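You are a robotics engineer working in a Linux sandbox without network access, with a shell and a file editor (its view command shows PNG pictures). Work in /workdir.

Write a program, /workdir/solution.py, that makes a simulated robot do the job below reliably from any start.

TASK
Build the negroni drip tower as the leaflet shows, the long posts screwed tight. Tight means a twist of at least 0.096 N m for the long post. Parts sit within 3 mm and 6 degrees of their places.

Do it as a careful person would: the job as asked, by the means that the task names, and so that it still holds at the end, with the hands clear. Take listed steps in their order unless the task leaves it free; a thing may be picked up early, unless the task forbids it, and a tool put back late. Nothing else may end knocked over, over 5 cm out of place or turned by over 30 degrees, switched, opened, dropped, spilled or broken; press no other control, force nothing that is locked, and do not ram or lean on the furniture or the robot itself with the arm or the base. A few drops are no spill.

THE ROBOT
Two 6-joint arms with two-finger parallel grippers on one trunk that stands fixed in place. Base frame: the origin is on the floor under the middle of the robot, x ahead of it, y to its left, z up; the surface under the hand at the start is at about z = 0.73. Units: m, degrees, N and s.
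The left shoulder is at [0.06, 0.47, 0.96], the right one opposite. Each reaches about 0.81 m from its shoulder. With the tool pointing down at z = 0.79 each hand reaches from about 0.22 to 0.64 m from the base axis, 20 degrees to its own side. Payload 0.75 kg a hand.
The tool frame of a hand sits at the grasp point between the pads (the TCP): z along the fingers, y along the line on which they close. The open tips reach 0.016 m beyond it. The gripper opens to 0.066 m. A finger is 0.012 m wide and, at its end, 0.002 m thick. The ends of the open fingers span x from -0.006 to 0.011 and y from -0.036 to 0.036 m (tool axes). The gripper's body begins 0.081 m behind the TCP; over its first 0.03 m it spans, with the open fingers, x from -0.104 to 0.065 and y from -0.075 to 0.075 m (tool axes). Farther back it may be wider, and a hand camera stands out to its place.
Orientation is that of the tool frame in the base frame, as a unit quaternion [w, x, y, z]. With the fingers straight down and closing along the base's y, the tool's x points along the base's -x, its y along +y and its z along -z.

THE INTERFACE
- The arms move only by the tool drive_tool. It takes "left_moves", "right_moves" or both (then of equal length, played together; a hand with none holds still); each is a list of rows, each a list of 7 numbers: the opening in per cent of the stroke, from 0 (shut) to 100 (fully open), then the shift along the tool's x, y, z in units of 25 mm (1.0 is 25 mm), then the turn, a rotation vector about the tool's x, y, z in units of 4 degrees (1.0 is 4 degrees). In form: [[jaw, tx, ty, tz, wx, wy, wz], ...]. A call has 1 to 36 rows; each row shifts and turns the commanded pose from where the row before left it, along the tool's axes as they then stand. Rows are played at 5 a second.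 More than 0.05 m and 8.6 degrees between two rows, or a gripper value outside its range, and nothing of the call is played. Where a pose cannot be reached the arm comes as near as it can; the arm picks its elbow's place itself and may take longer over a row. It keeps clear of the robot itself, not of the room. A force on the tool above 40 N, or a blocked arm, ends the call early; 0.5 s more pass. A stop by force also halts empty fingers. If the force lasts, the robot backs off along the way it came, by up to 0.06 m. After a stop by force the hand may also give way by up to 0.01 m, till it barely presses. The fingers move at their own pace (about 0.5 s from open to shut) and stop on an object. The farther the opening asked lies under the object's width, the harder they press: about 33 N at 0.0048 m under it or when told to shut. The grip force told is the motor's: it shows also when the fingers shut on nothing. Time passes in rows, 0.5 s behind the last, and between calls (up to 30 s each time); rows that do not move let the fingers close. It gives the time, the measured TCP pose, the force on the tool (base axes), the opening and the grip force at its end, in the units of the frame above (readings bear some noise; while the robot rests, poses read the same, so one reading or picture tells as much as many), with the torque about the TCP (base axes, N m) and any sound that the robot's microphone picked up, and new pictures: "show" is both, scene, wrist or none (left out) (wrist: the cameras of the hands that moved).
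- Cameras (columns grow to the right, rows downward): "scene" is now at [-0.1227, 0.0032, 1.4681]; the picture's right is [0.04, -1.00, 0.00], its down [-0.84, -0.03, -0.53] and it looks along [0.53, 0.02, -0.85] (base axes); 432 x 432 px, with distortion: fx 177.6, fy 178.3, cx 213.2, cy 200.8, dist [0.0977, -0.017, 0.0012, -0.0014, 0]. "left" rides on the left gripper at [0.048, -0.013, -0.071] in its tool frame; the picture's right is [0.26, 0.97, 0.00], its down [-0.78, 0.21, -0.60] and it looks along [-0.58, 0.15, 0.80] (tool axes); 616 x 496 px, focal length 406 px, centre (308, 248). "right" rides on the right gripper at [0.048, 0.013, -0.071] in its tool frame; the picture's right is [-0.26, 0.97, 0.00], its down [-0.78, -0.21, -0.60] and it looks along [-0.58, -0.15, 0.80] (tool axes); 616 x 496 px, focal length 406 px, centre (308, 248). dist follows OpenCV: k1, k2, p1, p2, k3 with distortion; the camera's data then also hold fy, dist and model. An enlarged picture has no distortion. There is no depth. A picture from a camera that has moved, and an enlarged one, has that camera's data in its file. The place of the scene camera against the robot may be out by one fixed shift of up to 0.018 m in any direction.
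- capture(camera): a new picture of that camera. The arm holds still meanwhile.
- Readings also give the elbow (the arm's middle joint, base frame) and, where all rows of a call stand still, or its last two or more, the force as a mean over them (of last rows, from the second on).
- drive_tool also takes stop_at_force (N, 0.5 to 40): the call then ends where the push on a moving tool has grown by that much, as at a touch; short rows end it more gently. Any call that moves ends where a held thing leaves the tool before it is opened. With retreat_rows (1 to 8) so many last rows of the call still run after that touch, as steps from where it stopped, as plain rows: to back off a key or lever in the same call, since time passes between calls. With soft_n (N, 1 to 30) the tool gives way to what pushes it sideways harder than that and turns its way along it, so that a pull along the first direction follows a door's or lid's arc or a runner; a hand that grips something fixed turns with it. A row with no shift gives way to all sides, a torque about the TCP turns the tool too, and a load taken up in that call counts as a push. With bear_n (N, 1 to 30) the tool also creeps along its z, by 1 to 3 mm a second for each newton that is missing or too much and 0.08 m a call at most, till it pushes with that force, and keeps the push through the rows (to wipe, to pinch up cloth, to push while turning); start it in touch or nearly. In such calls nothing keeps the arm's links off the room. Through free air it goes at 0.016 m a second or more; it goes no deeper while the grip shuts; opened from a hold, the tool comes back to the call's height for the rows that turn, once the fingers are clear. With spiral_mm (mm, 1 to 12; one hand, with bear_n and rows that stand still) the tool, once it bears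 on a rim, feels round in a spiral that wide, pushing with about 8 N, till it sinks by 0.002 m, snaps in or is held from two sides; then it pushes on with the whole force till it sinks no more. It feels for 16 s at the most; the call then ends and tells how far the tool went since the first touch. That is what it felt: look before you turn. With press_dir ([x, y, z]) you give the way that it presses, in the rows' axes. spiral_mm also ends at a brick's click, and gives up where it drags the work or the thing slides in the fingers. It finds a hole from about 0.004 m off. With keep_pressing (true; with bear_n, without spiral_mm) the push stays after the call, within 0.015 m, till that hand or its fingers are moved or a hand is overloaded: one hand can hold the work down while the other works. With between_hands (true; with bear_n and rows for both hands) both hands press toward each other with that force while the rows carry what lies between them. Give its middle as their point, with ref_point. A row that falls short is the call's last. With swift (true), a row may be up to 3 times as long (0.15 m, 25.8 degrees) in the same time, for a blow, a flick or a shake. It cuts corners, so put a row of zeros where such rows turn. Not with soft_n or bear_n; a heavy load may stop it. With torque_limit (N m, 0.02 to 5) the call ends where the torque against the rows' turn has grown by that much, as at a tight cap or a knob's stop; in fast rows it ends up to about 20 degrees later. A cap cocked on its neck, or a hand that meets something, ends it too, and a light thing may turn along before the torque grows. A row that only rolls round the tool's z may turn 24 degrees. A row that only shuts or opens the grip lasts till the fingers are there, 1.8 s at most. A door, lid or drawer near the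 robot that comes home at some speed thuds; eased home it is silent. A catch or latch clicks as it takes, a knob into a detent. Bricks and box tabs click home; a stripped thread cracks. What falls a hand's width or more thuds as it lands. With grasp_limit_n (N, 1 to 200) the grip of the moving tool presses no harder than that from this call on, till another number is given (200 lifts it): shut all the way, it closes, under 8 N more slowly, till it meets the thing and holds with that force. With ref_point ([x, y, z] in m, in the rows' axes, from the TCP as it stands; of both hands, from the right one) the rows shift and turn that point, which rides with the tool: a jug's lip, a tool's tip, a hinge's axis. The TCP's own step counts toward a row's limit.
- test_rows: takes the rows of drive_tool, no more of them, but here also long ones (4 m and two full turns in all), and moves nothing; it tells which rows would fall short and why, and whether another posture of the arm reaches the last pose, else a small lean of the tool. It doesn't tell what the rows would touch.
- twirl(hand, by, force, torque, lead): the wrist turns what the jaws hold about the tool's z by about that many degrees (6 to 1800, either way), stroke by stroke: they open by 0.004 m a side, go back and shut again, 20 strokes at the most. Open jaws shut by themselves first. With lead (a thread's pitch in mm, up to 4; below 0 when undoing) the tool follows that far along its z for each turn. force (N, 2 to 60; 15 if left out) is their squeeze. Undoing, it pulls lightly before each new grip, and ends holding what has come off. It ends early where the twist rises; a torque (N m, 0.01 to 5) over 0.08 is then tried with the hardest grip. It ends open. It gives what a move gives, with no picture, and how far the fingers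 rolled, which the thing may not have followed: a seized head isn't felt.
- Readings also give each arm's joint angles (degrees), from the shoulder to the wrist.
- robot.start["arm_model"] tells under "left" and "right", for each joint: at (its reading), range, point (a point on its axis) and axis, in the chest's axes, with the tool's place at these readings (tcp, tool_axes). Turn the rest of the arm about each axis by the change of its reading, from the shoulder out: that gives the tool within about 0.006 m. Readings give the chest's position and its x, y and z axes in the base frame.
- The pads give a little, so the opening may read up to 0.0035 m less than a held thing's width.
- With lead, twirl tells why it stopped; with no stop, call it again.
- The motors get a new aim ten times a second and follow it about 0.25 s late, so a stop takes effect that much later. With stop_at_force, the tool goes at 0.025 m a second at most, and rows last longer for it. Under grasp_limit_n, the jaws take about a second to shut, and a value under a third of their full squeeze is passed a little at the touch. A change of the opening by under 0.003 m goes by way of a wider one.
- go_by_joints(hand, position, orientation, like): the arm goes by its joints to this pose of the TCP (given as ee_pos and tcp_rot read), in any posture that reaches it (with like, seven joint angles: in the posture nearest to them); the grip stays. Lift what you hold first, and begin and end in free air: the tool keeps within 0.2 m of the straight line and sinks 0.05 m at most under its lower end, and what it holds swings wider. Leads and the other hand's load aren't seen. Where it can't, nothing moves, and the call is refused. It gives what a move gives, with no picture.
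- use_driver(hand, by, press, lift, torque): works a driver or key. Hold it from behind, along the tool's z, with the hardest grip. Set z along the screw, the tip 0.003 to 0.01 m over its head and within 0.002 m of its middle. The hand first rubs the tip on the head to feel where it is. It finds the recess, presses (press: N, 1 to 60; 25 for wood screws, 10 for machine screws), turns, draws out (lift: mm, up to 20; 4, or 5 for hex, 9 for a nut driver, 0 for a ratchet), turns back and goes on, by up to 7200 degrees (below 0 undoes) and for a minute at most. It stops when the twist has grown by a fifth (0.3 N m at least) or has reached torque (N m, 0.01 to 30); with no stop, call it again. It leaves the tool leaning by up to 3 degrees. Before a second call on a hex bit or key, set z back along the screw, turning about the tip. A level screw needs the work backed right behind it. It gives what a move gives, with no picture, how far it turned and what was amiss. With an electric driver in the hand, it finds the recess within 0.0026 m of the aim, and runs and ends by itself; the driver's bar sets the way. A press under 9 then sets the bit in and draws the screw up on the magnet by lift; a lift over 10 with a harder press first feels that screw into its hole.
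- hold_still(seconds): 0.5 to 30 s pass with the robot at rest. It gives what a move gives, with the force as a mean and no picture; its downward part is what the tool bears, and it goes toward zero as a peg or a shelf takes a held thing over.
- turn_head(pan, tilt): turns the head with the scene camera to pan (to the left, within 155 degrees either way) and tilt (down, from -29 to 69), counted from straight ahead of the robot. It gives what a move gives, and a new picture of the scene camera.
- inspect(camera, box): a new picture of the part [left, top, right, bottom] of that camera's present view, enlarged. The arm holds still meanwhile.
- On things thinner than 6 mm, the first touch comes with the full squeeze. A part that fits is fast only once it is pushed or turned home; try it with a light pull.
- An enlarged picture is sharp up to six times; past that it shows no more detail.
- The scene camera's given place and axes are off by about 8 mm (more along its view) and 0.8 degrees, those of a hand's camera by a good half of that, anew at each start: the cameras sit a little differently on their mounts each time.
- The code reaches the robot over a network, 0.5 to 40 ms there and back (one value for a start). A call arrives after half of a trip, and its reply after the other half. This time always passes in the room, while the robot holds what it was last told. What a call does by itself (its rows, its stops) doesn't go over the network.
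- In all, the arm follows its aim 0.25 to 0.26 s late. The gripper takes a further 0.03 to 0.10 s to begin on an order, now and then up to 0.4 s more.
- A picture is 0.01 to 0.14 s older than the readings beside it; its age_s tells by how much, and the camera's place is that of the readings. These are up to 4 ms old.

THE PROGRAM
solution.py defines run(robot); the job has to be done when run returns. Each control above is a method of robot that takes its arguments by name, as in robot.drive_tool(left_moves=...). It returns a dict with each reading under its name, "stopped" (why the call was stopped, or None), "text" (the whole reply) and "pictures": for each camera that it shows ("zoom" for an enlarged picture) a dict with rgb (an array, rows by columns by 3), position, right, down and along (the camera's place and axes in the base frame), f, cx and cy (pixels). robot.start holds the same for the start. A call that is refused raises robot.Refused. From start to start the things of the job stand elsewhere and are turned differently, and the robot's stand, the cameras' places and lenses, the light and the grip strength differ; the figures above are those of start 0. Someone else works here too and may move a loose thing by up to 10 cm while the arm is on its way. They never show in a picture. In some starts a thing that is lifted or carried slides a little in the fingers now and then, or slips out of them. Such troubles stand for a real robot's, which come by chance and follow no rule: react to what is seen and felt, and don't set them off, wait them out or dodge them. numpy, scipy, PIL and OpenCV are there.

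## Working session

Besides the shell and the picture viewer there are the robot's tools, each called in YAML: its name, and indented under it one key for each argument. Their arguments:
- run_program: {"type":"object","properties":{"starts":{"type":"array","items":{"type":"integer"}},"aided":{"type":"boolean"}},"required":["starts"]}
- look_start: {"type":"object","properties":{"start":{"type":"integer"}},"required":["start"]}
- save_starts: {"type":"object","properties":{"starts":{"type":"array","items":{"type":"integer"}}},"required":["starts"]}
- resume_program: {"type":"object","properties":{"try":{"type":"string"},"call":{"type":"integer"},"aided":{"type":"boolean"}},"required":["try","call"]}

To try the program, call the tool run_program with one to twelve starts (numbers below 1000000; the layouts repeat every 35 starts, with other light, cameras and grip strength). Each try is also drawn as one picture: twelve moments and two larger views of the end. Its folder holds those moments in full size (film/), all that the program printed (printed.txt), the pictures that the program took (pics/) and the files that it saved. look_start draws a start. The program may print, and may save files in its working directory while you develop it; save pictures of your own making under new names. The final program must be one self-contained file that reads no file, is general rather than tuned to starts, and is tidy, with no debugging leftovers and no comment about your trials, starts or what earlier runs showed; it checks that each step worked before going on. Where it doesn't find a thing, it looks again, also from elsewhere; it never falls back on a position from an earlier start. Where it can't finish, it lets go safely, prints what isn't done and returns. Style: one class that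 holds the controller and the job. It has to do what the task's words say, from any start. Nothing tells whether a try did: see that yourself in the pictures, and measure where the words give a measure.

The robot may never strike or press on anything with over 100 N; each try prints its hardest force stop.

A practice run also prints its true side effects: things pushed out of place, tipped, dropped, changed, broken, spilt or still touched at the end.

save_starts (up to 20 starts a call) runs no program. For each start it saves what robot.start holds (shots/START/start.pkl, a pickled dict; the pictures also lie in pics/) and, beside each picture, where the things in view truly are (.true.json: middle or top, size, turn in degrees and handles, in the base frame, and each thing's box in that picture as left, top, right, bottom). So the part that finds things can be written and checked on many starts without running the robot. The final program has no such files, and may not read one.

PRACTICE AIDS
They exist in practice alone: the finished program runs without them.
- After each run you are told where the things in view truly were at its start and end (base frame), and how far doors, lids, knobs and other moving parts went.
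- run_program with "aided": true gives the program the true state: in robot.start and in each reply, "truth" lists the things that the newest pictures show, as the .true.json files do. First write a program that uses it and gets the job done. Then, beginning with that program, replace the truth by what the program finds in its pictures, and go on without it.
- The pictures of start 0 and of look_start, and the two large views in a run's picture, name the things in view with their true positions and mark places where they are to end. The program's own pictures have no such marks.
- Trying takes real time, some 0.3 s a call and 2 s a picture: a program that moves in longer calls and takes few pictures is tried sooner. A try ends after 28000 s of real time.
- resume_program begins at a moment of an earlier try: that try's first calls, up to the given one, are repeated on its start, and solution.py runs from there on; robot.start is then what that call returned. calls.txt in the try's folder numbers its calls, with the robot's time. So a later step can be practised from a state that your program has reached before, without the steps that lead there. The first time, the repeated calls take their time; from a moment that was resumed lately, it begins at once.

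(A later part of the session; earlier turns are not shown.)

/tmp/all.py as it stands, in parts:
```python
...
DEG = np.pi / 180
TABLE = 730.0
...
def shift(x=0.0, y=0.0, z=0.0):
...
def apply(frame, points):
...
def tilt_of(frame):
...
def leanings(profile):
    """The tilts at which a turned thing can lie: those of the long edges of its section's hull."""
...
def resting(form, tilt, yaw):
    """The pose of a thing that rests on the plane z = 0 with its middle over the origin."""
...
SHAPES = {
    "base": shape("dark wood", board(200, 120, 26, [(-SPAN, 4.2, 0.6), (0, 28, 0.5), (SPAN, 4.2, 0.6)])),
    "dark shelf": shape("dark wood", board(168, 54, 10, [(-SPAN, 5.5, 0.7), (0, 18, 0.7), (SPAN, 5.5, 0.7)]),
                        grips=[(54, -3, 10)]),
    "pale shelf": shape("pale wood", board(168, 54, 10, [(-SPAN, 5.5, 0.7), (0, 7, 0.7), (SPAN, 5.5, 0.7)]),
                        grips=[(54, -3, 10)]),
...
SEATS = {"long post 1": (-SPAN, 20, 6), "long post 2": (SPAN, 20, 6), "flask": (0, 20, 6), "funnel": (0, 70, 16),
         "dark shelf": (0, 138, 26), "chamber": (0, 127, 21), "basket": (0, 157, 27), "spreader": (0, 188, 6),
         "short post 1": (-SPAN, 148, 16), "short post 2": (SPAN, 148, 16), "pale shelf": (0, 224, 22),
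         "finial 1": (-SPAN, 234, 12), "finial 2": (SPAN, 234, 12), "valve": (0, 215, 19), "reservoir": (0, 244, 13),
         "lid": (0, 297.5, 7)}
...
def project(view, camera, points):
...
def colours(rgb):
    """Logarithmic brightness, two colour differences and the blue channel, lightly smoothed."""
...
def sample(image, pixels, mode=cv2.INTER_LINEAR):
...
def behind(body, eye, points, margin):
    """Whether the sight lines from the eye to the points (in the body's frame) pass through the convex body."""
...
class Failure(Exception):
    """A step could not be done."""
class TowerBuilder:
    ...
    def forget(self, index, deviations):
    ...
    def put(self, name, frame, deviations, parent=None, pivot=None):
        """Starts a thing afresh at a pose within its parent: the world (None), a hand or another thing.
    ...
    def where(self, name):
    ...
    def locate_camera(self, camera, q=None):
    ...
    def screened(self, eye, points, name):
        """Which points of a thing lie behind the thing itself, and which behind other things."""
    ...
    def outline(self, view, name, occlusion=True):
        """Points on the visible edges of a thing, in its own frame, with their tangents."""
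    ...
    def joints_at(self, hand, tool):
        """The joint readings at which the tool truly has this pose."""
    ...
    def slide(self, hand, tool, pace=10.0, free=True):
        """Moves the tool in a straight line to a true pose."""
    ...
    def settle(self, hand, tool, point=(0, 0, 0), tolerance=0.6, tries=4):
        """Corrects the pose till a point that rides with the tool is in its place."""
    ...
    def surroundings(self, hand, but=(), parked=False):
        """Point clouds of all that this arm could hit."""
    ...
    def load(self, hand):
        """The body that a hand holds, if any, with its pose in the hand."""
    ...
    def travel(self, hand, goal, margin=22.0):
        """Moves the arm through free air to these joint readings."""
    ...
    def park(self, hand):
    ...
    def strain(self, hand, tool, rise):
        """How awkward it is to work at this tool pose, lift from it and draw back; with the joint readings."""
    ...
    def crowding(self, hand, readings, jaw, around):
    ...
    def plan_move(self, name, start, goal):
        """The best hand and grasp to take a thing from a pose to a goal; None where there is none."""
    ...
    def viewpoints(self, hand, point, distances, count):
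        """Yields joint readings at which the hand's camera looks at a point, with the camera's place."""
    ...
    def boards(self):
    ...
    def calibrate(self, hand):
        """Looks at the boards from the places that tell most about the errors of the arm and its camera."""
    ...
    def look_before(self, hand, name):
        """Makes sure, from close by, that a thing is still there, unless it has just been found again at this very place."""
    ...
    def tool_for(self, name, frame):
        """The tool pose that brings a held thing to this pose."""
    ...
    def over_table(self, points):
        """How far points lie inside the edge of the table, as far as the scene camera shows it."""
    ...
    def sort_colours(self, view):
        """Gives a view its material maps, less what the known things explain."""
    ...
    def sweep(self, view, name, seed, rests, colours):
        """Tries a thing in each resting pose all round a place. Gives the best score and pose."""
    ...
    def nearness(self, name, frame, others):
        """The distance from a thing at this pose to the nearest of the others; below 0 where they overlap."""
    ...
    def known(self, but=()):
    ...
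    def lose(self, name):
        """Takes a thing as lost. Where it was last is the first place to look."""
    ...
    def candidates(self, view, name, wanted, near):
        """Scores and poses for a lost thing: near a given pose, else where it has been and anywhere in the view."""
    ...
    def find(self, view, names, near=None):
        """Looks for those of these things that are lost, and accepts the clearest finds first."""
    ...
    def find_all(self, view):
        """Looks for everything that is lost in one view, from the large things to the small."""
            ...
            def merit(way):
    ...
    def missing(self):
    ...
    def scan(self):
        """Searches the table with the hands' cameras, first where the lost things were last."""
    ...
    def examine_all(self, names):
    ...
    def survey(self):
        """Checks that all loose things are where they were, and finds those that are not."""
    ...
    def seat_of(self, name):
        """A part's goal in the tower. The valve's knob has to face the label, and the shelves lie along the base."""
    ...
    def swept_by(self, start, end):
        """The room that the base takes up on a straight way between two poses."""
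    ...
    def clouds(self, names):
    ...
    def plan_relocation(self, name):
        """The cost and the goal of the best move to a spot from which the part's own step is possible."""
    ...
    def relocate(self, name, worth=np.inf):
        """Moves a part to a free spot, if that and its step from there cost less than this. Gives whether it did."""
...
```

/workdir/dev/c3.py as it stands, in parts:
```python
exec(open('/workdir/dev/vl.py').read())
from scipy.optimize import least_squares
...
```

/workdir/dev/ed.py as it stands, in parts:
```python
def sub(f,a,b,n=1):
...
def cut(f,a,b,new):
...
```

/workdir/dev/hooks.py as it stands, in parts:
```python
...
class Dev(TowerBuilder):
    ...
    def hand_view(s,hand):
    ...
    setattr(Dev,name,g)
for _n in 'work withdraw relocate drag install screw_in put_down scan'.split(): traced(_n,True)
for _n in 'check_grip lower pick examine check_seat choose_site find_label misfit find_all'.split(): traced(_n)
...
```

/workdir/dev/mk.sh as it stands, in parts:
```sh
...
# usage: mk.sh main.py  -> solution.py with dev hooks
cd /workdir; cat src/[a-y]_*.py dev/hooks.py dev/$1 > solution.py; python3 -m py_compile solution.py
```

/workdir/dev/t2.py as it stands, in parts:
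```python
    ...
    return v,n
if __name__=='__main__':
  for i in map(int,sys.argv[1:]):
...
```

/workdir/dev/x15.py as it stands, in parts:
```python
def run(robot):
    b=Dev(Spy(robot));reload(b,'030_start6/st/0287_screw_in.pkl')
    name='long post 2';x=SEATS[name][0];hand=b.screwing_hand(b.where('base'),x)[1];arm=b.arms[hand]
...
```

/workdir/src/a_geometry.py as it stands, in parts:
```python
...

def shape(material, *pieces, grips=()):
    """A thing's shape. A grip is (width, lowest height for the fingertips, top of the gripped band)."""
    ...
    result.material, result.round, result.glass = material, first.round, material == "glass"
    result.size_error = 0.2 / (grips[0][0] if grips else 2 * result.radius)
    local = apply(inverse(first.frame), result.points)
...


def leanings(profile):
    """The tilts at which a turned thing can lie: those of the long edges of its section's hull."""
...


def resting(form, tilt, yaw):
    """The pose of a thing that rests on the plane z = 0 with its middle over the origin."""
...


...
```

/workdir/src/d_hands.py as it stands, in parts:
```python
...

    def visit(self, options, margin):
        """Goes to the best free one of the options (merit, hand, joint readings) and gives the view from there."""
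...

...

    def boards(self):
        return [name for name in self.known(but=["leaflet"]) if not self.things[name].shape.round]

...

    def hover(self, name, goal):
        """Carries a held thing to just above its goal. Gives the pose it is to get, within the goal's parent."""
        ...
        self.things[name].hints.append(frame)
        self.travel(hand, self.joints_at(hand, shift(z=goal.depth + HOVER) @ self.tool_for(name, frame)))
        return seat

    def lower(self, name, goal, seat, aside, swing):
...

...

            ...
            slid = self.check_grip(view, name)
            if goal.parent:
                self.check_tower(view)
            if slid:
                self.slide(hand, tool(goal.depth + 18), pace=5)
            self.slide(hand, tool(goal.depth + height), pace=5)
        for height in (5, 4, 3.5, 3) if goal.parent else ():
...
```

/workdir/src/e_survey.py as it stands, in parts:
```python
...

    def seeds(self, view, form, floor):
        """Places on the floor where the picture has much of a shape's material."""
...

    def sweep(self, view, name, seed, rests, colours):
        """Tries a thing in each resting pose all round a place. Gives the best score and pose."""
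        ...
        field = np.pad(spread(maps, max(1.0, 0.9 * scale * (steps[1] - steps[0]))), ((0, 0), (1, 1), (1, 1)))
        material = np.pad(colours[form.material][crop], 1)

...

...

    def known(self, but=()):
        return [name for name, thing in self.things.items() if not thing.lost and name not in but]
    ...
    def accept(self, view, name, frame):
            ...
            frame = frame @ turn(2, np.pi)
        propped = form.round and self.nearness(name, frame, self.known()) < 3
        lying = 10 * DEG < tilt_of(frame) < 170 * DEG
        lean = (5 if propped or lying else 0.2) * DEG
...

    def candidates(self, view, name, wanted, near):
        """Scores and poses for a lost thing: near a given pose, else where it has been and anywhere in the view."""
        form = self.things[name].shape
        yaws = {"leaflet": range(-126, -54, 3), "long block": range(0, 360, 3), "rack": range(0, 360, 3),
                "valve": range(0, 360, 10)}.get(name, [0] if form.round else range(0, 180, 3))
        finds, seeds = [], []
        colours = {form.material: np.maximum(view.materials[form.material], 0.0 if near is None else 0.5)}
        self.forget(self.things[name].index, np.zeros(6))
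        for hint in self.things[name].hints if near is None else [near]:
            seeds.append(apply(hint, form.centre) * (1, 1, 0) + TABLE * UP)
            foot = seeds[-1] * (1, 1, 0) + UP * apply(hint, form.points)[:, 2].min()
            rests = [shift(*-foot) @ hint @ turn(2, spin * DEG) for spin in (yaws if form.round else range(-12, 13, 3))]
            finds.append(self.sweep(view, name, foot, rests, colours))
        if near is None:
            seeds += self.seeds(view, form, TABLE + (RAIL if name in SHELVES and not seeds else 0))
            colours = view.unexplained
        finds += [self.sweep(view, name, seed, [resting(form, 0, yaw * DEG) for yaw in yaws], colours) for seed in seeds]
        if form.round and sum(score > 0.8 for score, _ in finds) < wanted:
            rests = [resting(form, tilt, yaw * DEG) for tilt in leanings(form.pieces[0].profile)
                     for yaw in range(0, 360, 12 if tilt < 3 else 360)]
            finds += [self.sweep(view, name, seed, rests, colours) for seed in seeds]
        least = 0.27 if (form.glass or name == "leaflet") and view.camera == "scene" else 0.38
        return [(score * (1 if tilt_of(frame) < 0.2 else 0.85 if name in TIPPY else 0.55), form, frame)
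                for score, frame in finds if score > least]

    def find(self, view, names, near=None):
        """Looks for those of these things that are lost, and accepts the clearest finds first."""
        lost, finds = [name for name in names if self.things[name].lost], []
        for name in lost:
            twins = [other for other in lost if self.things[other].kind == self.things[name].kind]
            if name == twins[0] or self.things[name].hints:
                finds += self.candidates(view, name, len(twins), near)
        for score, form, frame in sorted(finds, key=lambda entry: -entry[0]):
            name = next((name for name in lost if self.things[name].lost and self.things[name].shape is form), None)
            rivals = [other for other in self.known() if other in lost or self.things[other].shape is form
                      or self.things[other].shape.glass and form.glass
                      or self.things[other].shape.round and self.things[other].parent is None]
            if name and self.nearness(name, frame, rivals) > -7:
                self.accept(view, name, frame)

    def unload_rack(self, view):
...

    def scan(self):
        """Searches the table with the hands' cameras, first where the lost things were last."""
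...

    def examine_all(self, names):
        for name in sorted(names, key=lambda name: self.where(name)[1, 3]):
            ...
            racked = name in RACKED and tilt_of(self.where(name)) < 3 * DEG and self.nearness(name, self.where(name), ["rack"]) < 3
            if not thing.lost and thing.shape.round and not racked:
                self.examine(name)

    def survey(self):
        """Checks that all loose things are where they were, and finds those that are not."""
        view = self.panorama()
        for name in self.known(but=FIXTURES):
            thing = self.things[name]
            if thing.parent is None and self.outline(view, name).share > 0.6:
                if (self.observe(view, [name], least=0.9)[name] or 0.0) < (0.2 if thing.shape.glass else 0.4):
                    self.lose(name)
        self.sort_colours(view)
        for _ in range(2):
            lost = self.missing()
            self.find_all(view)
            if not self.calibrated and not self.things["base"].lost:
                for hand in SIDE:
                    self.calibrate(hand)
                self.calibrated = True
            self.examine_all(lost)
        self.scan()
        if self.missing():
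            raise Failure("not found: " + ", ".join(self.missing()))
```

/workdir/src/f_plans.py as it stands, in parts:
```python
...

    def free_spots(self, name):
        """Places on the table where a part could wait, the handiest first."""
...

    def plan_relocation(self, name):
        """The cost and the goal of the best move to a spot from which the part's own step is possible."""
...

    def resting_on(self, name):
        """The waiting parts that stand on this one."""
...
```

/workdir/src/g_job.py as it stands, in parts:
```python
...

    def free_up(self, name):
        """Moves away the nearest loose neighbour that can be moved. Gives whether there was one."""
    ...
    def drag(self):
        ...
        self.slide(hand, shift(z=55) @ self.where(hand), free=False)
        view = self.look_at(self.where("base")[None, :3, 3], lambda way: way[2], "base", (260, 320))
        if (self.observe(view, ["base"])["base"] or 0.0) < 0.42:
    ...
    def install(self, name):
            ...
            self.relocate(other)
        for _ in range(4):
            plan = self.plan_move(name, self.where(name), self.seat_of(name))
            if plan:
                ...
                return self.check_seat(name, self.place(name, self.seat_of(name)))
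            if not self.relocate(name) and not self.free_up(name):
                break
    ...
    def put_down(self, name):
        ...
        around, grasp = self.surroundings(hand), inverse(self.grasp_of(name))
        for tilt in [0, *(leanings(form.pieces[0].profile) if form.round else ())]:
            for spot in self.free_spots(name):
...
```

View /tmp/b.png

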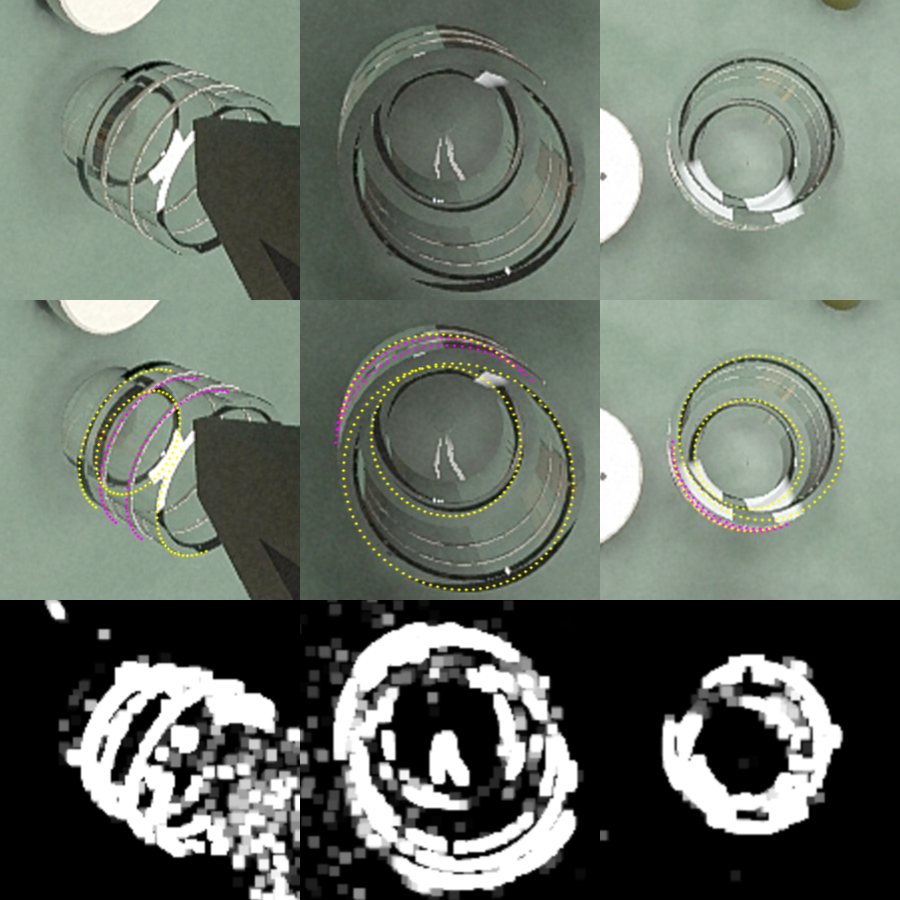

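```bash
cd /workdir && cat > dev/p4.py <<'EOF'
"planner test: parts lying at random places in the state of their own step"
exec(open('/workdir/dev/vl.py').read())
import re
def snaps(run):
    out={}
    for l in open(f'/workdir/runs/{run}/log.txt'):
        m=re.match(r"install\['(.*)'\] call (\d+)",l)
        if m: out.setdefault(m[1],f'{run}/st/{int(m[2]):04d}_install.pkl')
    return out
def cases(seed,names,count,flip=False):
    rng=np.random.default_rng(seed);runs=['033_start7','033_start8','030_start0','030_start5','030_start6']
    for n in names:
        for k in range(count):
            run=runs[rng.integers(len(runs))];b=sload(snaps(run)[n]);f=b.things[n].shape
            T=[t for t in leanings(f.pieces[0].profile) if (t>2.2)==flip] if f.round else []
            if not T and flip: break
            tilt=T[rng.integers(len(T))] if T else 0
            a,c=b.where(n)[:2,3],b.where('base')[:2,3]
            while True:
                p=a+(c-a)*rng.random()+rng.normal(size=2)*60;F=shift(*p,TABLE)@resting(f,tilt,rng.random()*6.283)
                if b.over_table(apply(F,f.points)).min()>0 and -.5<b.nearness(n,F,b.known(but=[n])) and p[0]>205: break
            b.put(n,F,np.zeros(6));yield b,n,run,F
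if __name__=='__main__':
    names=[n for n in SEATS if not n.endswith('2')][int(sys.argv[1])::2]
    for n in names:
        if b:=SHAPES[n.rstrip(' 1')].round: print(n,np.round(np.array(leanings(SHAPES[n.rstrip(' 1')].pieces[0].profile))/DEG))
        out=[]
        for b,n,run,F in cases(1,[n],6):
            t=time.process_time();p=b.plan_move(n,F,b.seat_of(n));r='d%.0f'%p.cost if p else None
            if not p: c,g=b.plan_relocation(n);r='r%.0f'%c if g else 'X'
            out.append(f"{r}({F[0,3]:.0f},{F[1,3]:.0f} t{tilt_of(F)/DEG:.0f} g{b.nearness(n,F,b.known(but=[n])):.0f} {time.process_time()-t:.0f}s)")
        print('  ',n,*out,flush=True)
EOF
(OMP_NUM_THREADS=1 timeout 560 python3 dev/p4.py 0 > /tmp/p0.txt 2>&1 &  OMP_NUM_THREADS=1 timeout 560 python3 dev/p4.py 1 > /tmp/p1.txt 2>&1; wait); cat /tmp/p0.txt /tmp/p1.txt
```

```text
long post 1 [ 62.  90. 103.]
   long post 1 d11(560,187 t90 g56 0s) d16(548,135 t90 g11 0s) d21(548,118 t90 g28 0s) X(400,139 t90 g11 53s) d14(547,149 t103 g7 0s) d20(597,111 t62 g6 0s)
funnel [ 65.  90. 180.]
   funnel d11(469,594 t90 g64 1s) d12(452,138 t90 g88 1s) d18(602,-433 t90 g70 0s) d27(394,183 t90 g18 1s) d30(509,388 t90 g10 1s) d22(474,-154 t90 g20 0s)
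chamber [ 73.  90. 180.]
   chamber d14(434,-101 t90 g16 0s) d13(418,-79 t90 g20 0s) d28(488,-58 t73 g12 0s) d9(487,-182 t73 g25 0s) d13(495,-90 t73 g3 0s) d14(416,-128 t90 g37 0s)
spreader [180.]
   spreader d2(435,104 t0 g54 0s) d4(582,109 t0 g-0 0s) d3(538,74 t0 g29 0s) d2(462,-102 t0 g11 0s) d2(407,-244 t0 g24 0s) d2(458,66 t0 g71 0s)
   pale shelf d13(457,164 t0 g19 1s) d12(420,190 t0 g27 1s) d13(462,127 t0 g8 0s) d14(525,136 t0 g2 1s) d12(509,201 t0 g20 0s) d20(522,23 t0 g17 0s)
valve [ 68.  90. 180.]
   valve d9(249,-171 t90 g98 0s) d11(375,261 t68 g15 0s) d12(289,-446 t90 g91 0s) d8(573,-339 t68 g25 0s) r37(661,-304 t90 g19 29s) d10(577,-344 t68 g29 0s)
lid [147.]
   lid d3(360,-185 t0 g47 0s) d3(455,-379 t0 g30 0s) d3(443,-353 t0 g4 0s) d2(348,-166 t0 g66 0s) d3(373,-392 t0 g44 0s) d3(455,-469 t0 g99 0s)
flask [ 90. 124. 180.]
   flask r25(446,-53 t124 g11 82s) r25(338,-56 t124 g4 25s) r21(486,77 t90 g13 31s) r25(647,124 t124 g0 129s) d9(553,66 t90 g37 0s) X(653,92 t124 g6 18s)
   dark shelf d12(379,209 t0 g-0 0s) d12(412,198 t0 g4 1s) d13(366,276 t0 g6 0s) d25(411,258 t0 g4 1s) d14(309,292 t0 g13 1s) d13(340,227 t0 g13 1s)
basket [ 82. 180.]
   basket d24(422,9 t82 g9 1s) d14(451,68 t82 g47 1s) d15(367,-181 t82 g17 1s) d9(389,-76 t82 g27 0s) d15(398,-122 t82 g47 0s) d7(344,-50 t82 g9 0s)
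short post 1 [ 90. 105.]
   short post 1 d12(415,215 t105 g38 0s) X(540,-19 t90 g-0 19s) d15(641,249 t105 g15 0s) d13(545,161 t105 g98 0s) d15(543,101 t105 g77 0s) d24(495,200 t105 g18 0s)
finial 1 [90.]
   finial 1 d24(432,41 t90 g64 0s) X(591,22 t90 g65 10s) X(538,10 t90 g74 3s) r37(362,177 t90 g22 60s) d19(543,20 t90 g82 0s) r40(405,143 t90 g29 48s)
reservoir [ 55.  90. 180.]
   reservoir d5(463,618 t90 g99 0s) d6(423,499 t90 g25 0s) d4(463,460 t55 g3 0s) d11(495,220 t90 g79 0s) d12(469,-194 t90 g43 0s) d15(483,-15 t90 g25 0s)
```

```bash
cd /workdir && python3 - <<'EOF'
import sys;sys.path.insert(0,'dev')
from ed import *
cut('e','    def seeds(self','    def sweep(','''    def floors(self, name):
        """The heights on which a thing may rest, each with the board that bears it. Only a stray one is sought on boards."""
        if not self.things[name].hints:
            return [(TABLE + RAIL * (name in SHELVES), None)]
        return [(TABLE, None)] + [(self.where(board)[2, 3] + self.things[board].shape.height, board) for board in self.boards()]

    def within(self, board, points):
        """Whether points lie over or under a board."""
        corners, local = self.things[board].shape.body.points, apply(inverse(self.where(board)), points)
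        return (np.abs(local[..., :2]) < corners.max(0)[:2] + 4).all(-1)

    def seeds(self, view, form, suited, level, floor, board):
        """Places on a floor over which, at this level, the picture suits a shape's material."""
        camera = self.locate_camera(view.camera)[0]
        xs, ys = np.meshgrid(np.arange(160, 880, 3.0), np.arange(-720, 600, 3.0))
        points = np.stack([xs, ys, 0 * xs + floor + level], axis=-1)
        seen = sample(np.pad(suited, 1), project(view, camera, points) + 1) * ((points - camera[:3, 3]) @ camera[:3, 2] > 30)
        seen *= self.within(board, points) if board else (self.over_table(points) > 0) | (xs < 230)
        screens = [(PLATE, np.eye(4))] + [(SHAPES[name].body, self.where(name)) for name in self.known() if name == "leaflet"]
        for body, frame in screens + (self.bodies(view.camera)[:2] if view.camera in SIDE else []):
            back, some = inverse(frame), seen > 0
            seen[some] *= ~behind(body, apply(back, camera[:3, 3]), apply(back, points[some]), 6.0)
        much, result = cv2.GaussianBlur(seen, (0, 0), min(form.radius / 7, 20)), []
        while len(result) < (3 if board else 6) * (1 + form.glass) and much.max() > 0.1:
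            row, column = np.unravel_index(much.argmax(), much.shape)
            result.append(points[row, column] * (1, 1, 0) + floor * UP)
            cv2.circle(much, (int(column), int(row)), int(form.radius / (3 if form.round and not form.glass else 4) + 3), 0, -1)
        return result

''')
sub('e','def sweep(self, view, name, seed, rests, colours):','def sweep(self, view, name, seed, suited, rests):')
sub('e','material = np.pad(colours[form.material][crop], 1)','material = np.pad(suited[crop], 1)')
sub('e','''    def known(self, but=()):''','''    def could_rest(self, name, frame):
        """Whether a thing at this pose is borne by something, leans only where it touches, and is not sunk in a board."""
        form, others = self.things[name].shape, self.known(but=[name])
        points, sunk = apply(frame, form.points), 0.0
        for board in set(self.boards()) - {name}:
            for piece in self.things[board].shape.pieces:
                sunk += np.mean(distance_to(piece, apply(inverse(self.where(board) @ piece.frame), points)) < -3)
        steady = any(abs(tilt_of(frame) - tilt) < 9 * DEG for tilt in (0, *form.leanings)) and points[:, 2].min() < TABLE + 8
        return sunk < 0.25 and (steady or self.nearness(name, frame, others) < 6)

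    def known(self, but=()):''')
cut('e','    def candidates(self','    def find(self','''    def candidates(self, view, name, wanted, near):
        """Scores and poses for a lost thing: near a given pose, else where it has been and anywhere in the view."""
        thing, form = self.things[name], self.things[name].shape
        yaws = {"leaflet": range(-126, -54, 3), "long block": range(0, 360, 3), "rack": range(0, 360, 3),
                "valve": range(0, 360, 10)}.get(name, [0] if form.round else range(0, 180, 3))
        suited = np.maximum(view.materials[form.material], 0.0 if near is None else 0.5)
        hints, finds = thing.hints if near is None else [near], []
        middles = [apply(hint, form.centre) for hint in hints]
        self.forget(thing.index, np.zeros(6))

        def places(level):
            for floor, board in self.floors(name):
                colour = view.materials[form.material] if board else view.unexplained[form.material]
                seeds = [middle * (1, 1, 0) + floor * UP for middle in middles if not board or self.within(board, middle)]
                if near is None or thing.hints:
                    seeds += [seed for seed in self.seeds(view, form, colour, level, floor, board)
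                              if near is None or 10 < norm(seed[:2] - middles[0][:2]) < 60]
                yield from ((seed, colour if near is None else suited) for seed in seeds)

        def attempt(places, rests, weight):
            for place in places:
                score, frame = self.sweep(view, name, *place, rests)
                least = 0.27 if (form.glass or name == "leaflet") and view.camera == "scene" else 0.38
                if score > least and (not thing.hints or self.could_rest(name, frame)):
                    finds.append((score, 1.0 if tilt_of(frame) < 0.2 else weight, frame))
            return sum(score > 0.8 for score, _, _ in finds) >= wanted

        def tilted(tilts, step):
            return [resting(form, tilt, yaw * DEG) for tilt in tilts for yaw in range(0, 360, step if tilt < 3 else 360)]

        weight = 0.85 if name in TIPPY or thing.hints else 0.55
        for hint, middle in zip(hints, middles):
            foot = middle * (1, 1, 0) + UP * apply(hint, form.points)[:, 2].min()
            spins = yaws if form.round else range(-12, 13, 3)
            attempt([(foot, suited)], [shift(*-foot) @ hint @ turn(2, spin * DEG) for spin in spins], weight)
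        if not attempt(places(form.level), [resting(form, 0, yaw * DEG) for yaw in yaws], weight) and form.round:
            lying = list(places(min(form.level, form.pieces[0].profile[:, 0].max())))
            if not attempt(lying, tilted(form.leanings, 12), weight) and thing.hints and view.camera in SIDE:
                attempt([place for place in lying if self.nearness(name, shift(*place[0]), self.known()) < form.radius],
                        tilted(np.arange(18, 170, 18) * DEG, 20), 0.75)
        return [(score * weight, form, frame) for score, weight, frame in finds]

''')
sub('e','''        propped = form.round and self.nearness(name, frame, self.known()) < 3
''','''        propped = (form.round or name in SHELVES and hints) and self.nearness(name, frame, self.known()) < 3
''')
cut('e','    def scan(self','    def examine_all(','''    def scan(self, count):
        """Searches with the hands' cameras from so many places, first where the lost things were last."""
        hints = [hint[:3, 3] for name in self.missing() for hint in self.things[name].hints[:1]]
        places = [np.array([x, y, TABLE + 30]) for x in (250, 450, 620) for y in range(-510, 600, 170)]
        places.sort(key=lambda place: min([norm(place - hint) for hint in hints], default=place[0]))
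        for place in (hints + places)[:count]:
            lost = self.missing()
            if not lost:
                return
            view = self.look_at(place[None], lambda way: -abs(way[2] - 0.85), distance=290)
            self.sort_colours(view)
            self.find_all(view)
            self.examine_all(lost)

''')
sub('e','if not thing.lost and thing.shape.round and not racked:','if not thing.lost and (thing.shape.round or name in SHELVES and thing.hints) and not racked:')
cut('e','    def survey(self',None,'''    def survey(self):
        """Checks that all loose things are where they were, and searches ever more widely for those that are not."""
        for count in (2, 8, 24):
            view = self.panorama()
            for name in self.known(but=FIXTURES):
                thing = self.things[name]
                if thing.parent is None and self.outline(view, name).share > 0.6:
                    if (self.observe(view, [name], least=0.9)[name] or 0.0) < (0.2 if thing.shape.glass else 0.4):
                        self.lose(name)
            self.sort_colours(view)
            for _ in range(2):
                lost = self.missing()
                self.find_all(view)
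                if not self.calibrated and not self.things["base"].lost:
                    for hand in SIDE:
                        self.calibrate(hand)
                    self.calibrated = True
                self.examine_all(lost)
            self.scan(count)
            if not self.missing():
                return
        raise Failure("not found: " + ", ".join(self.missing()))
''')
# leanings become part of the shape
s=open('src/a_geometry.py').read()
i=s.index('def leanings(');j=s.index('def resting(');fn=s[i:j];s=s[:i]+s[j:]
s=s.replace('def shape(material',fn+'def shape(material')
s=s.replace('''    result.size_error = 0.2''','''    result.leanings = leanings(first.profile) if first.round else []
    result.size_error = 0.2''')
open('src/a_geometry.py','w').write(s)
sub('f','leanings(form.pieces[0].profile)','form.leanings')
sub('g','[0, *(leanings(form.pieces[0].profile) if form.round else ())]','(0, *form.leanings)')
# viewpoints
cut('d','    def visit(self','    def boards(','''    def free_views(self, options, margin):
        """Yields those of the options (merit, hand, joint readings, ...) where the arm has room, the best first."""
        around = {hand: self.surroundings(hand, parked=True) for hand in SIDE}
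        for option in sorted(options, key=lambda option: -option[0]):
            hand, q = option[1:3]
            if links(hand, q)[-1][0, 3] > 170 and self.gaps(hand, q, OPEN, around[hand]).min() > margin + 10:
                yield option

    def visit(self, options, margin):
        """Goes to the best free one of the options and gives the view from there."""
        for _, hand, q in self.free_views(options, margin):
            self.park(OTHER[hand])
            self.arms[hand].jaw = OPEN
            self.travel(hand, q, margin)
            return self.hand_view(hand)
        raise Failure("there is no free place to look from")

    def look_at(self, points, merit, name=None, distance=210):
        """A view of some points of a thing, from about this distance. The merit rates the direction to the camera."""
        centre = points.mean(0)
        options = [(merit(unit(eye - centre)) - np.abs(q - self.arms[hand].q).max() / 15 - farther / 100, hand, q, eye)
                   for hand in SIDE for farther, count in ((0, 900), (60, 300), (120, 300))
                   for q, eye in self.viewpoints(hand, centre, distance + farther + np.array([-28, 30]), count)]
        view = self.visit([(rating - 2 * self.screened(eye, points, name)[1].mean(), hand, q)
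                           for rating, hand, q, eye in itertools.islice(self.free_views(options, 28), 150)], 28)
        self.observe(view, self.boards(), least=0.6)
        return view

''')
sub('g','"base", (260, 320))','"base", 290)')
# pushing
cut('f','    def free_spots(self','    def plan_relocation(','''    def rate_spots(self, name, spots):
        """How unhandy places on the table are for a part, and how much room it would have there."""
        form, base = self.things[name].shape, self.where("base")
        site = base if self.site is None else self.site
        bodies = [(self.things[other].shape.body, inverse(self.where(other))) for other in self.known(but=[name])]
        bodies.append((self.swept_by(base, site), np.eye(4)))
        probes = spots[:, None] + UP * np.array([8, 22, 45, 75])[:, None]
        room = np.min([(apply(back, probes) @ body.planes[:, :3].T + body.planes[:, 3]).max(2).min(1)
                       for body, back in bodies], axis=0) - norm(form.points[:, :2]).max()
        reaches = [from_shoulder(hand, spots)[0] for hand in SIDE if from_shoulder(hand, self.where(name)[:3, 3])[0] < 770]
        shortfalls = ((45 - room) / 18, (200 - norm(spots - site[:3, 3])) / 60, (110 - self.over_table(spots)) / 45,
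                      (PLATE_FRONT + 90 - spots[:, 0]) / 30)
        return (np.min([np.square((reach - 430) / 90) for reach in reaches or [0 * room]], axis=0)
                + np.square(np.maximum(shortfalls, 0)).sum(0)), room

    def free_spots(self, name):
        """Places on the table where a part could wait, the handiest first."""
        spots = np.array(list(itertools.product(range(240, 660, 12), range(-640, 600, 12), [TABLE])))
        (costs, room), chosen = self.rate_spots(name, spots), []
        for k in np.argsort(costs):
            if room[k] > 14 and len(chosen) < 24 and all(norm(spots[k] - spots[other]) > 55 for other in chosen):
                if self.over_table(spots[k]) > self.things[name].shape.radius + 15:
                    chosen.append(k)
        return spots[chosen]

''')
sub('f','''    def resting_on(self''','''    def push_ways(self, name):
        """Yields the free ways on which a part could be pushed to a handier place, with the gain, the best first."""
        form, now = self.things[name].shape, self.where(name)
        middle = apply(now, form.centre) * (1, 1, 0) + TABLE * UP
        gaps = {other: self.nearness(name, now, [other]) for other in self.known(but=[name])}
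        ways = np.array([length * turn(2, angle * DEG)[:3, 0] for angle in range(0, 360, 15) for length in (35, 70, 110)])
        gains = self.rate_spots(name, middle[None])[0] - self.rate_spots(name, middle + ways)[0]
        for k in np.argsort(-gains):
            frames = [shift(*ways[k] * part) @ now for part in np.linspace(0.1, 1, 6)]
            if gains[k] > 0.3 and self.over_table(middle + 1.5 * ways[k]) > min(form.radius + 20, self.over_table(middle)):
                if all(self.nearness(name, frame, [other]) > min(gap, 6) - 2.5
                       for other, gap in gaps.items() if gap < 120 for frame in frames):
                    yield gains[k], ways[k]

    def plan_push(self, name):
        """The hand, its opening, the tool pose behind a part and the way by which the fingertips push it best."""
        form, now, best = self.things[name].shape, self.where(name), None
        points, own = apply(now, form.points), self.clouds([name])[name]
        foot = apply(now, form.centre) * (1, 1, 0) + UP * points[:, 2].min()
        around = {hand: self.surroundings(hand, but=[name], parked=True) for hand in SIDE}
        for gain, way in itertools.islice(self.push_ways(name), 24):
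            ahead = unit(way)
            for hand, swing, lean, roll in itertools.product(SIDE, range(-60, 61, 30), (0, 15, 30, 38, 45), (0, 180)):
                tool = (shift(*foot + UP * (4 + 5 * np.sin(lean * DEG))) @ turn(2, from_shoulder(hand, foot)[1] + swing * DEG)
                        @ turn(1, np.pi - lean * DEG) @ turn(2, roll * DEG) @ shift(-PAD_X, 0, -PAD_TIP))
                cost = (lean / 28) ** 2 + 6 * max(0.3 - tool[:3, 2] @ ahead, 0) + 2 * abs(tool[:3, 1] @ ahead) - gain
                if best and cost >= best.cost or tool[:3, 2] @ ahead < -0.3 or self.strain(hand, tool, LIFT)[1] is None:
                    continue
                jaw = min(0.45 * np.ptp(points @ np.cross(ahead, UP)), 30) * (abs(tool[:3, 1] @ ahead) < 0.4)
                back = next(back for back in range(12, 200, 3) if min(
                    body_gaps(finger, shift(*-back * ahead) @ tool @ shift(y=side * jaw / 2), own)[0]
                    for finger, side in zip(FINGERS, (-1, 1))) > 4)
                tool = shift(*-back * ahead) @ tool
                stops = [self.strain(hand, shift(*way * part) @ tool, LIFT) for part in (0, 0.5, 1)]
                cost += sum(strain for strain, _ in stops) / 3
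                if cost < (best.cost if best else np.inf) and min(body_gaps(body, tool, own)[0] for body in HAND) > 8:
                    cost += sum(self.crowding(hand, readings, jaw, around[hand]) for _, readings in stops) / 3
                    if cost < (best.cost if best else np.inf):
                        best = Record(cost=cost, hand=hand, jaw=jaw, tool=tool, way=way)
        return best

    def resting_on(self''')
sub('g','''    def free_up(self, name):''','''    def push(self, name):
        """Pushes a part that cannot be gripped to a handier place. Gives whether there was a way to."""
        plan, before = self.plan_push(name), self.where(name)
        if plan:
            self.park(OTHER[plan.hand])
            self.arms[plan.hand].jaw = plan.jaw
            self.travel(plan.hand, self.joints_at(plan.hand, plan.tool @ shift(z=-BACK)))
            self.look_before(plan.hand, name)
            tool = shift(*(self.where(name) - before)[:3, 3] * (1, 1, 0)) @ plan.tool
            self.slide(plan.hand, tool, pace=8)
            self.settle(plan.hand, tool, tolerance=1.0, tries=2)
            self.slide(plan.hand, shift(*plan.way) @ tool, pace=4, free=False)
            self.put(name, shift(*plan.way) @ self.where(name), np.zeros(6))
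            self.slide(plan.hand, self.where(plan.hand) @ shift(z=-BACK), free=False)
            self.lose(name)
            self.survey()
        return plan is not None

    def free_up(self, name):''')
sub('g','''        for _ in range(4):
            plan = self.plan_move(name, self.where(name), self.seat_of(name))''','''        for _ in range(6):
            plan = self.plan_move(name, self.where(name), self.seat_of(name))''')
sub('g','if not self.relocate(name) and not self.free_up(name):','if not (self.relocate(name) or self.push(name) or self.free_up(name)):')
# carrying low
sub('d','''        self.travel(hand, self.joints_at(hand, shift(z=goal.depth + HOVER) @ self.tool_for(name, frame)))
        return seat
''','''        if goal.parent:
            self.carry_low(name, frame)
        self.travel(hand, self.joints_at(hand, shift(z=goal.depth + HOVER) @ self.tool_for(name, frame)))
        return seat
''')
sub('d','''    def hover(self, name, goal):''','''    def carry_low(self, name, frame):
        """Keeps a held thing near the table on its way to the foot of the tower, so that it could not fall far."""
        hand, form = self.things[name].parent, self.things[name].shape
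        around, away = self.surroundings(hand), (self.where(name) - frame)[:3, 3] * (1, 1, 0)
        for height, distance, swing in itertools.product((40, 65), (110, 140, 170), (0, -25, 25)):
            via = shift(*apply(turn(2, swing * DEG), distance * unit(away))) @ frame
            via[2, 3] += TABLE + height - apply(via, form.points)[:, 2].min()
            q = self.joints_at(hand, self.tool_for(name, via))
            if norm(away) > distance + 50 and frame[2, 3] > via[2, 3] + 30 and joint_room(q) > 0:
                if self.gaps(hand, q, self.arms[hand].gap, around, self.load(hand)).min() > 24:
                    return self.travel(hand, q, margin=18)

    def hover(self, name, goal):''')
s=open('dev/hooks.py').read().replace("'work withdraw relocate drag","'work withdraw relocate push drag");open('dev/hooks.py','w').write(s)
EOF
python3 dev/lint.py; cat dev/s2.py
```

```text
undefined set()
no attr set() unused methods set()
unused top set() lines 2210 long 2
exec(open('/workdir/dev/pl.py').read())
for k in map(int,sys.argv[1:]):
    b,v,tr=load(k);t=time.time();b.sort_colours(v);b.find_all(v);dt=time.time()-t
    C=lambda n:apply(b.where(n),b.things[n].shape.centre*(0,0,1) if b.things[n].shape.round else b.things[n].shape.centre)
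    pairs=[]
    for x in tr:
        kd=KIND.get(x['name'],x['name']);ns=[n for n in b.known() if b.things[n].kind==kd]
        if ns: n=min(ns,key=lambda n:norm(C(n)-1e3*np.array(x['centre'])));pairs.append((n,C(n),1e3*np.array(x['centre']),x))
    A=np.array([np.r_[p[1][:2],1] for p in pairs]);B=np.array([p[2][:2] for p in pairs]);w=np.ones(len(A))
    for _ in range(9): M=np.linalg.lstsq(A*w[:,None],B*w[:,None],rcond=None)[0];e=norm(A@M-B);w=1/(1+e/2)
    bad=[f"{p[0]}:{d:.0f}mm t{tilt_of(b.where(p[0]))/DEG:.0f}/{p[3]['tilt']}" for p,d in zip(pairs,e) if d>4 or abs(tilt_of(b.where(p[0]))/DEG-p[3]['tilt'])>6]
    print(k,'%.0fs'%dt,'LOST',[n for n in b.things if b.things[n].lost],'BAD',bad,'low',{n:round(float(t.score),2) for n,t in b.things.items() if getattr(t,'score',1)<.5},flush=True)
    cv2.imwrite(f'/tmp/f{k}.png',draw(b,v,b.known())[...,::-1]);pickle.dump((b.saved(),b.table_rays),open(f'/workdir/pano/f{k}.pkl','wb'))
```

```bash
cd /workdir && ls && ls dev src && wc -l src/*.py && cat dev/mk.sh
```

```text
__pycache__
dev
pano
pics
runs
shots
solution.py
src
start0
dev:
c1.py
c2.py
c3.py
cal1.py
cal2.py
cal2b.py
cal3.py
cal4.py
e1.py
e2.py
e3.py
e4.py
ed.py
fake.py
fing.py
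fr1.py
fr2.py
fr3.py
grip2.py
hooks.py
j1.py
kin.py
lg.sh
lib.py
lint.py
mk.sh
ov.py
p1.py
p2.py
p3.py
p4.py
pl.py
plot.py
pnp0.py
prof.py
s1.py
s2.py
s3.py
s4.py
s5.py
s6.py
sheet.py
show3.py
show4.py
t1.py
t2.py
t3.py
t4.py
v1.py
v2.py
v3.py
v4.py
v5.py
v6.py
vis.py
vl.py
x1.py
x10.py
x11.py
x12.py
x13.py
x14.py
x15.py
x2.py
x3.py
x4.py
x5.py
x6.py
x7.py
x8.py
x9.py

src:
a_geometry.py
b_sight.py
c_motion.py
d_hands.py
e_survey.py
f_plans.py
g_job.py
z_run.py
   435 src/a_geometry.py
   415 src/b_sight.py
   196 src/c_motion.py
   312 src/d_hands.py
   370 src/e_survey.py
   170 src/f_plans.py
   308 src/g_job.py
     4 src/z_run.py
  2210 total
#!/bin/bash
# usage: mk.sh main.py  -> solution.py with dev hooks
cd /workdir; cat src/[a-y]_*.py dev/hooks.py dev/$1 > solution.py; python3 -m py_compile solution.py
```

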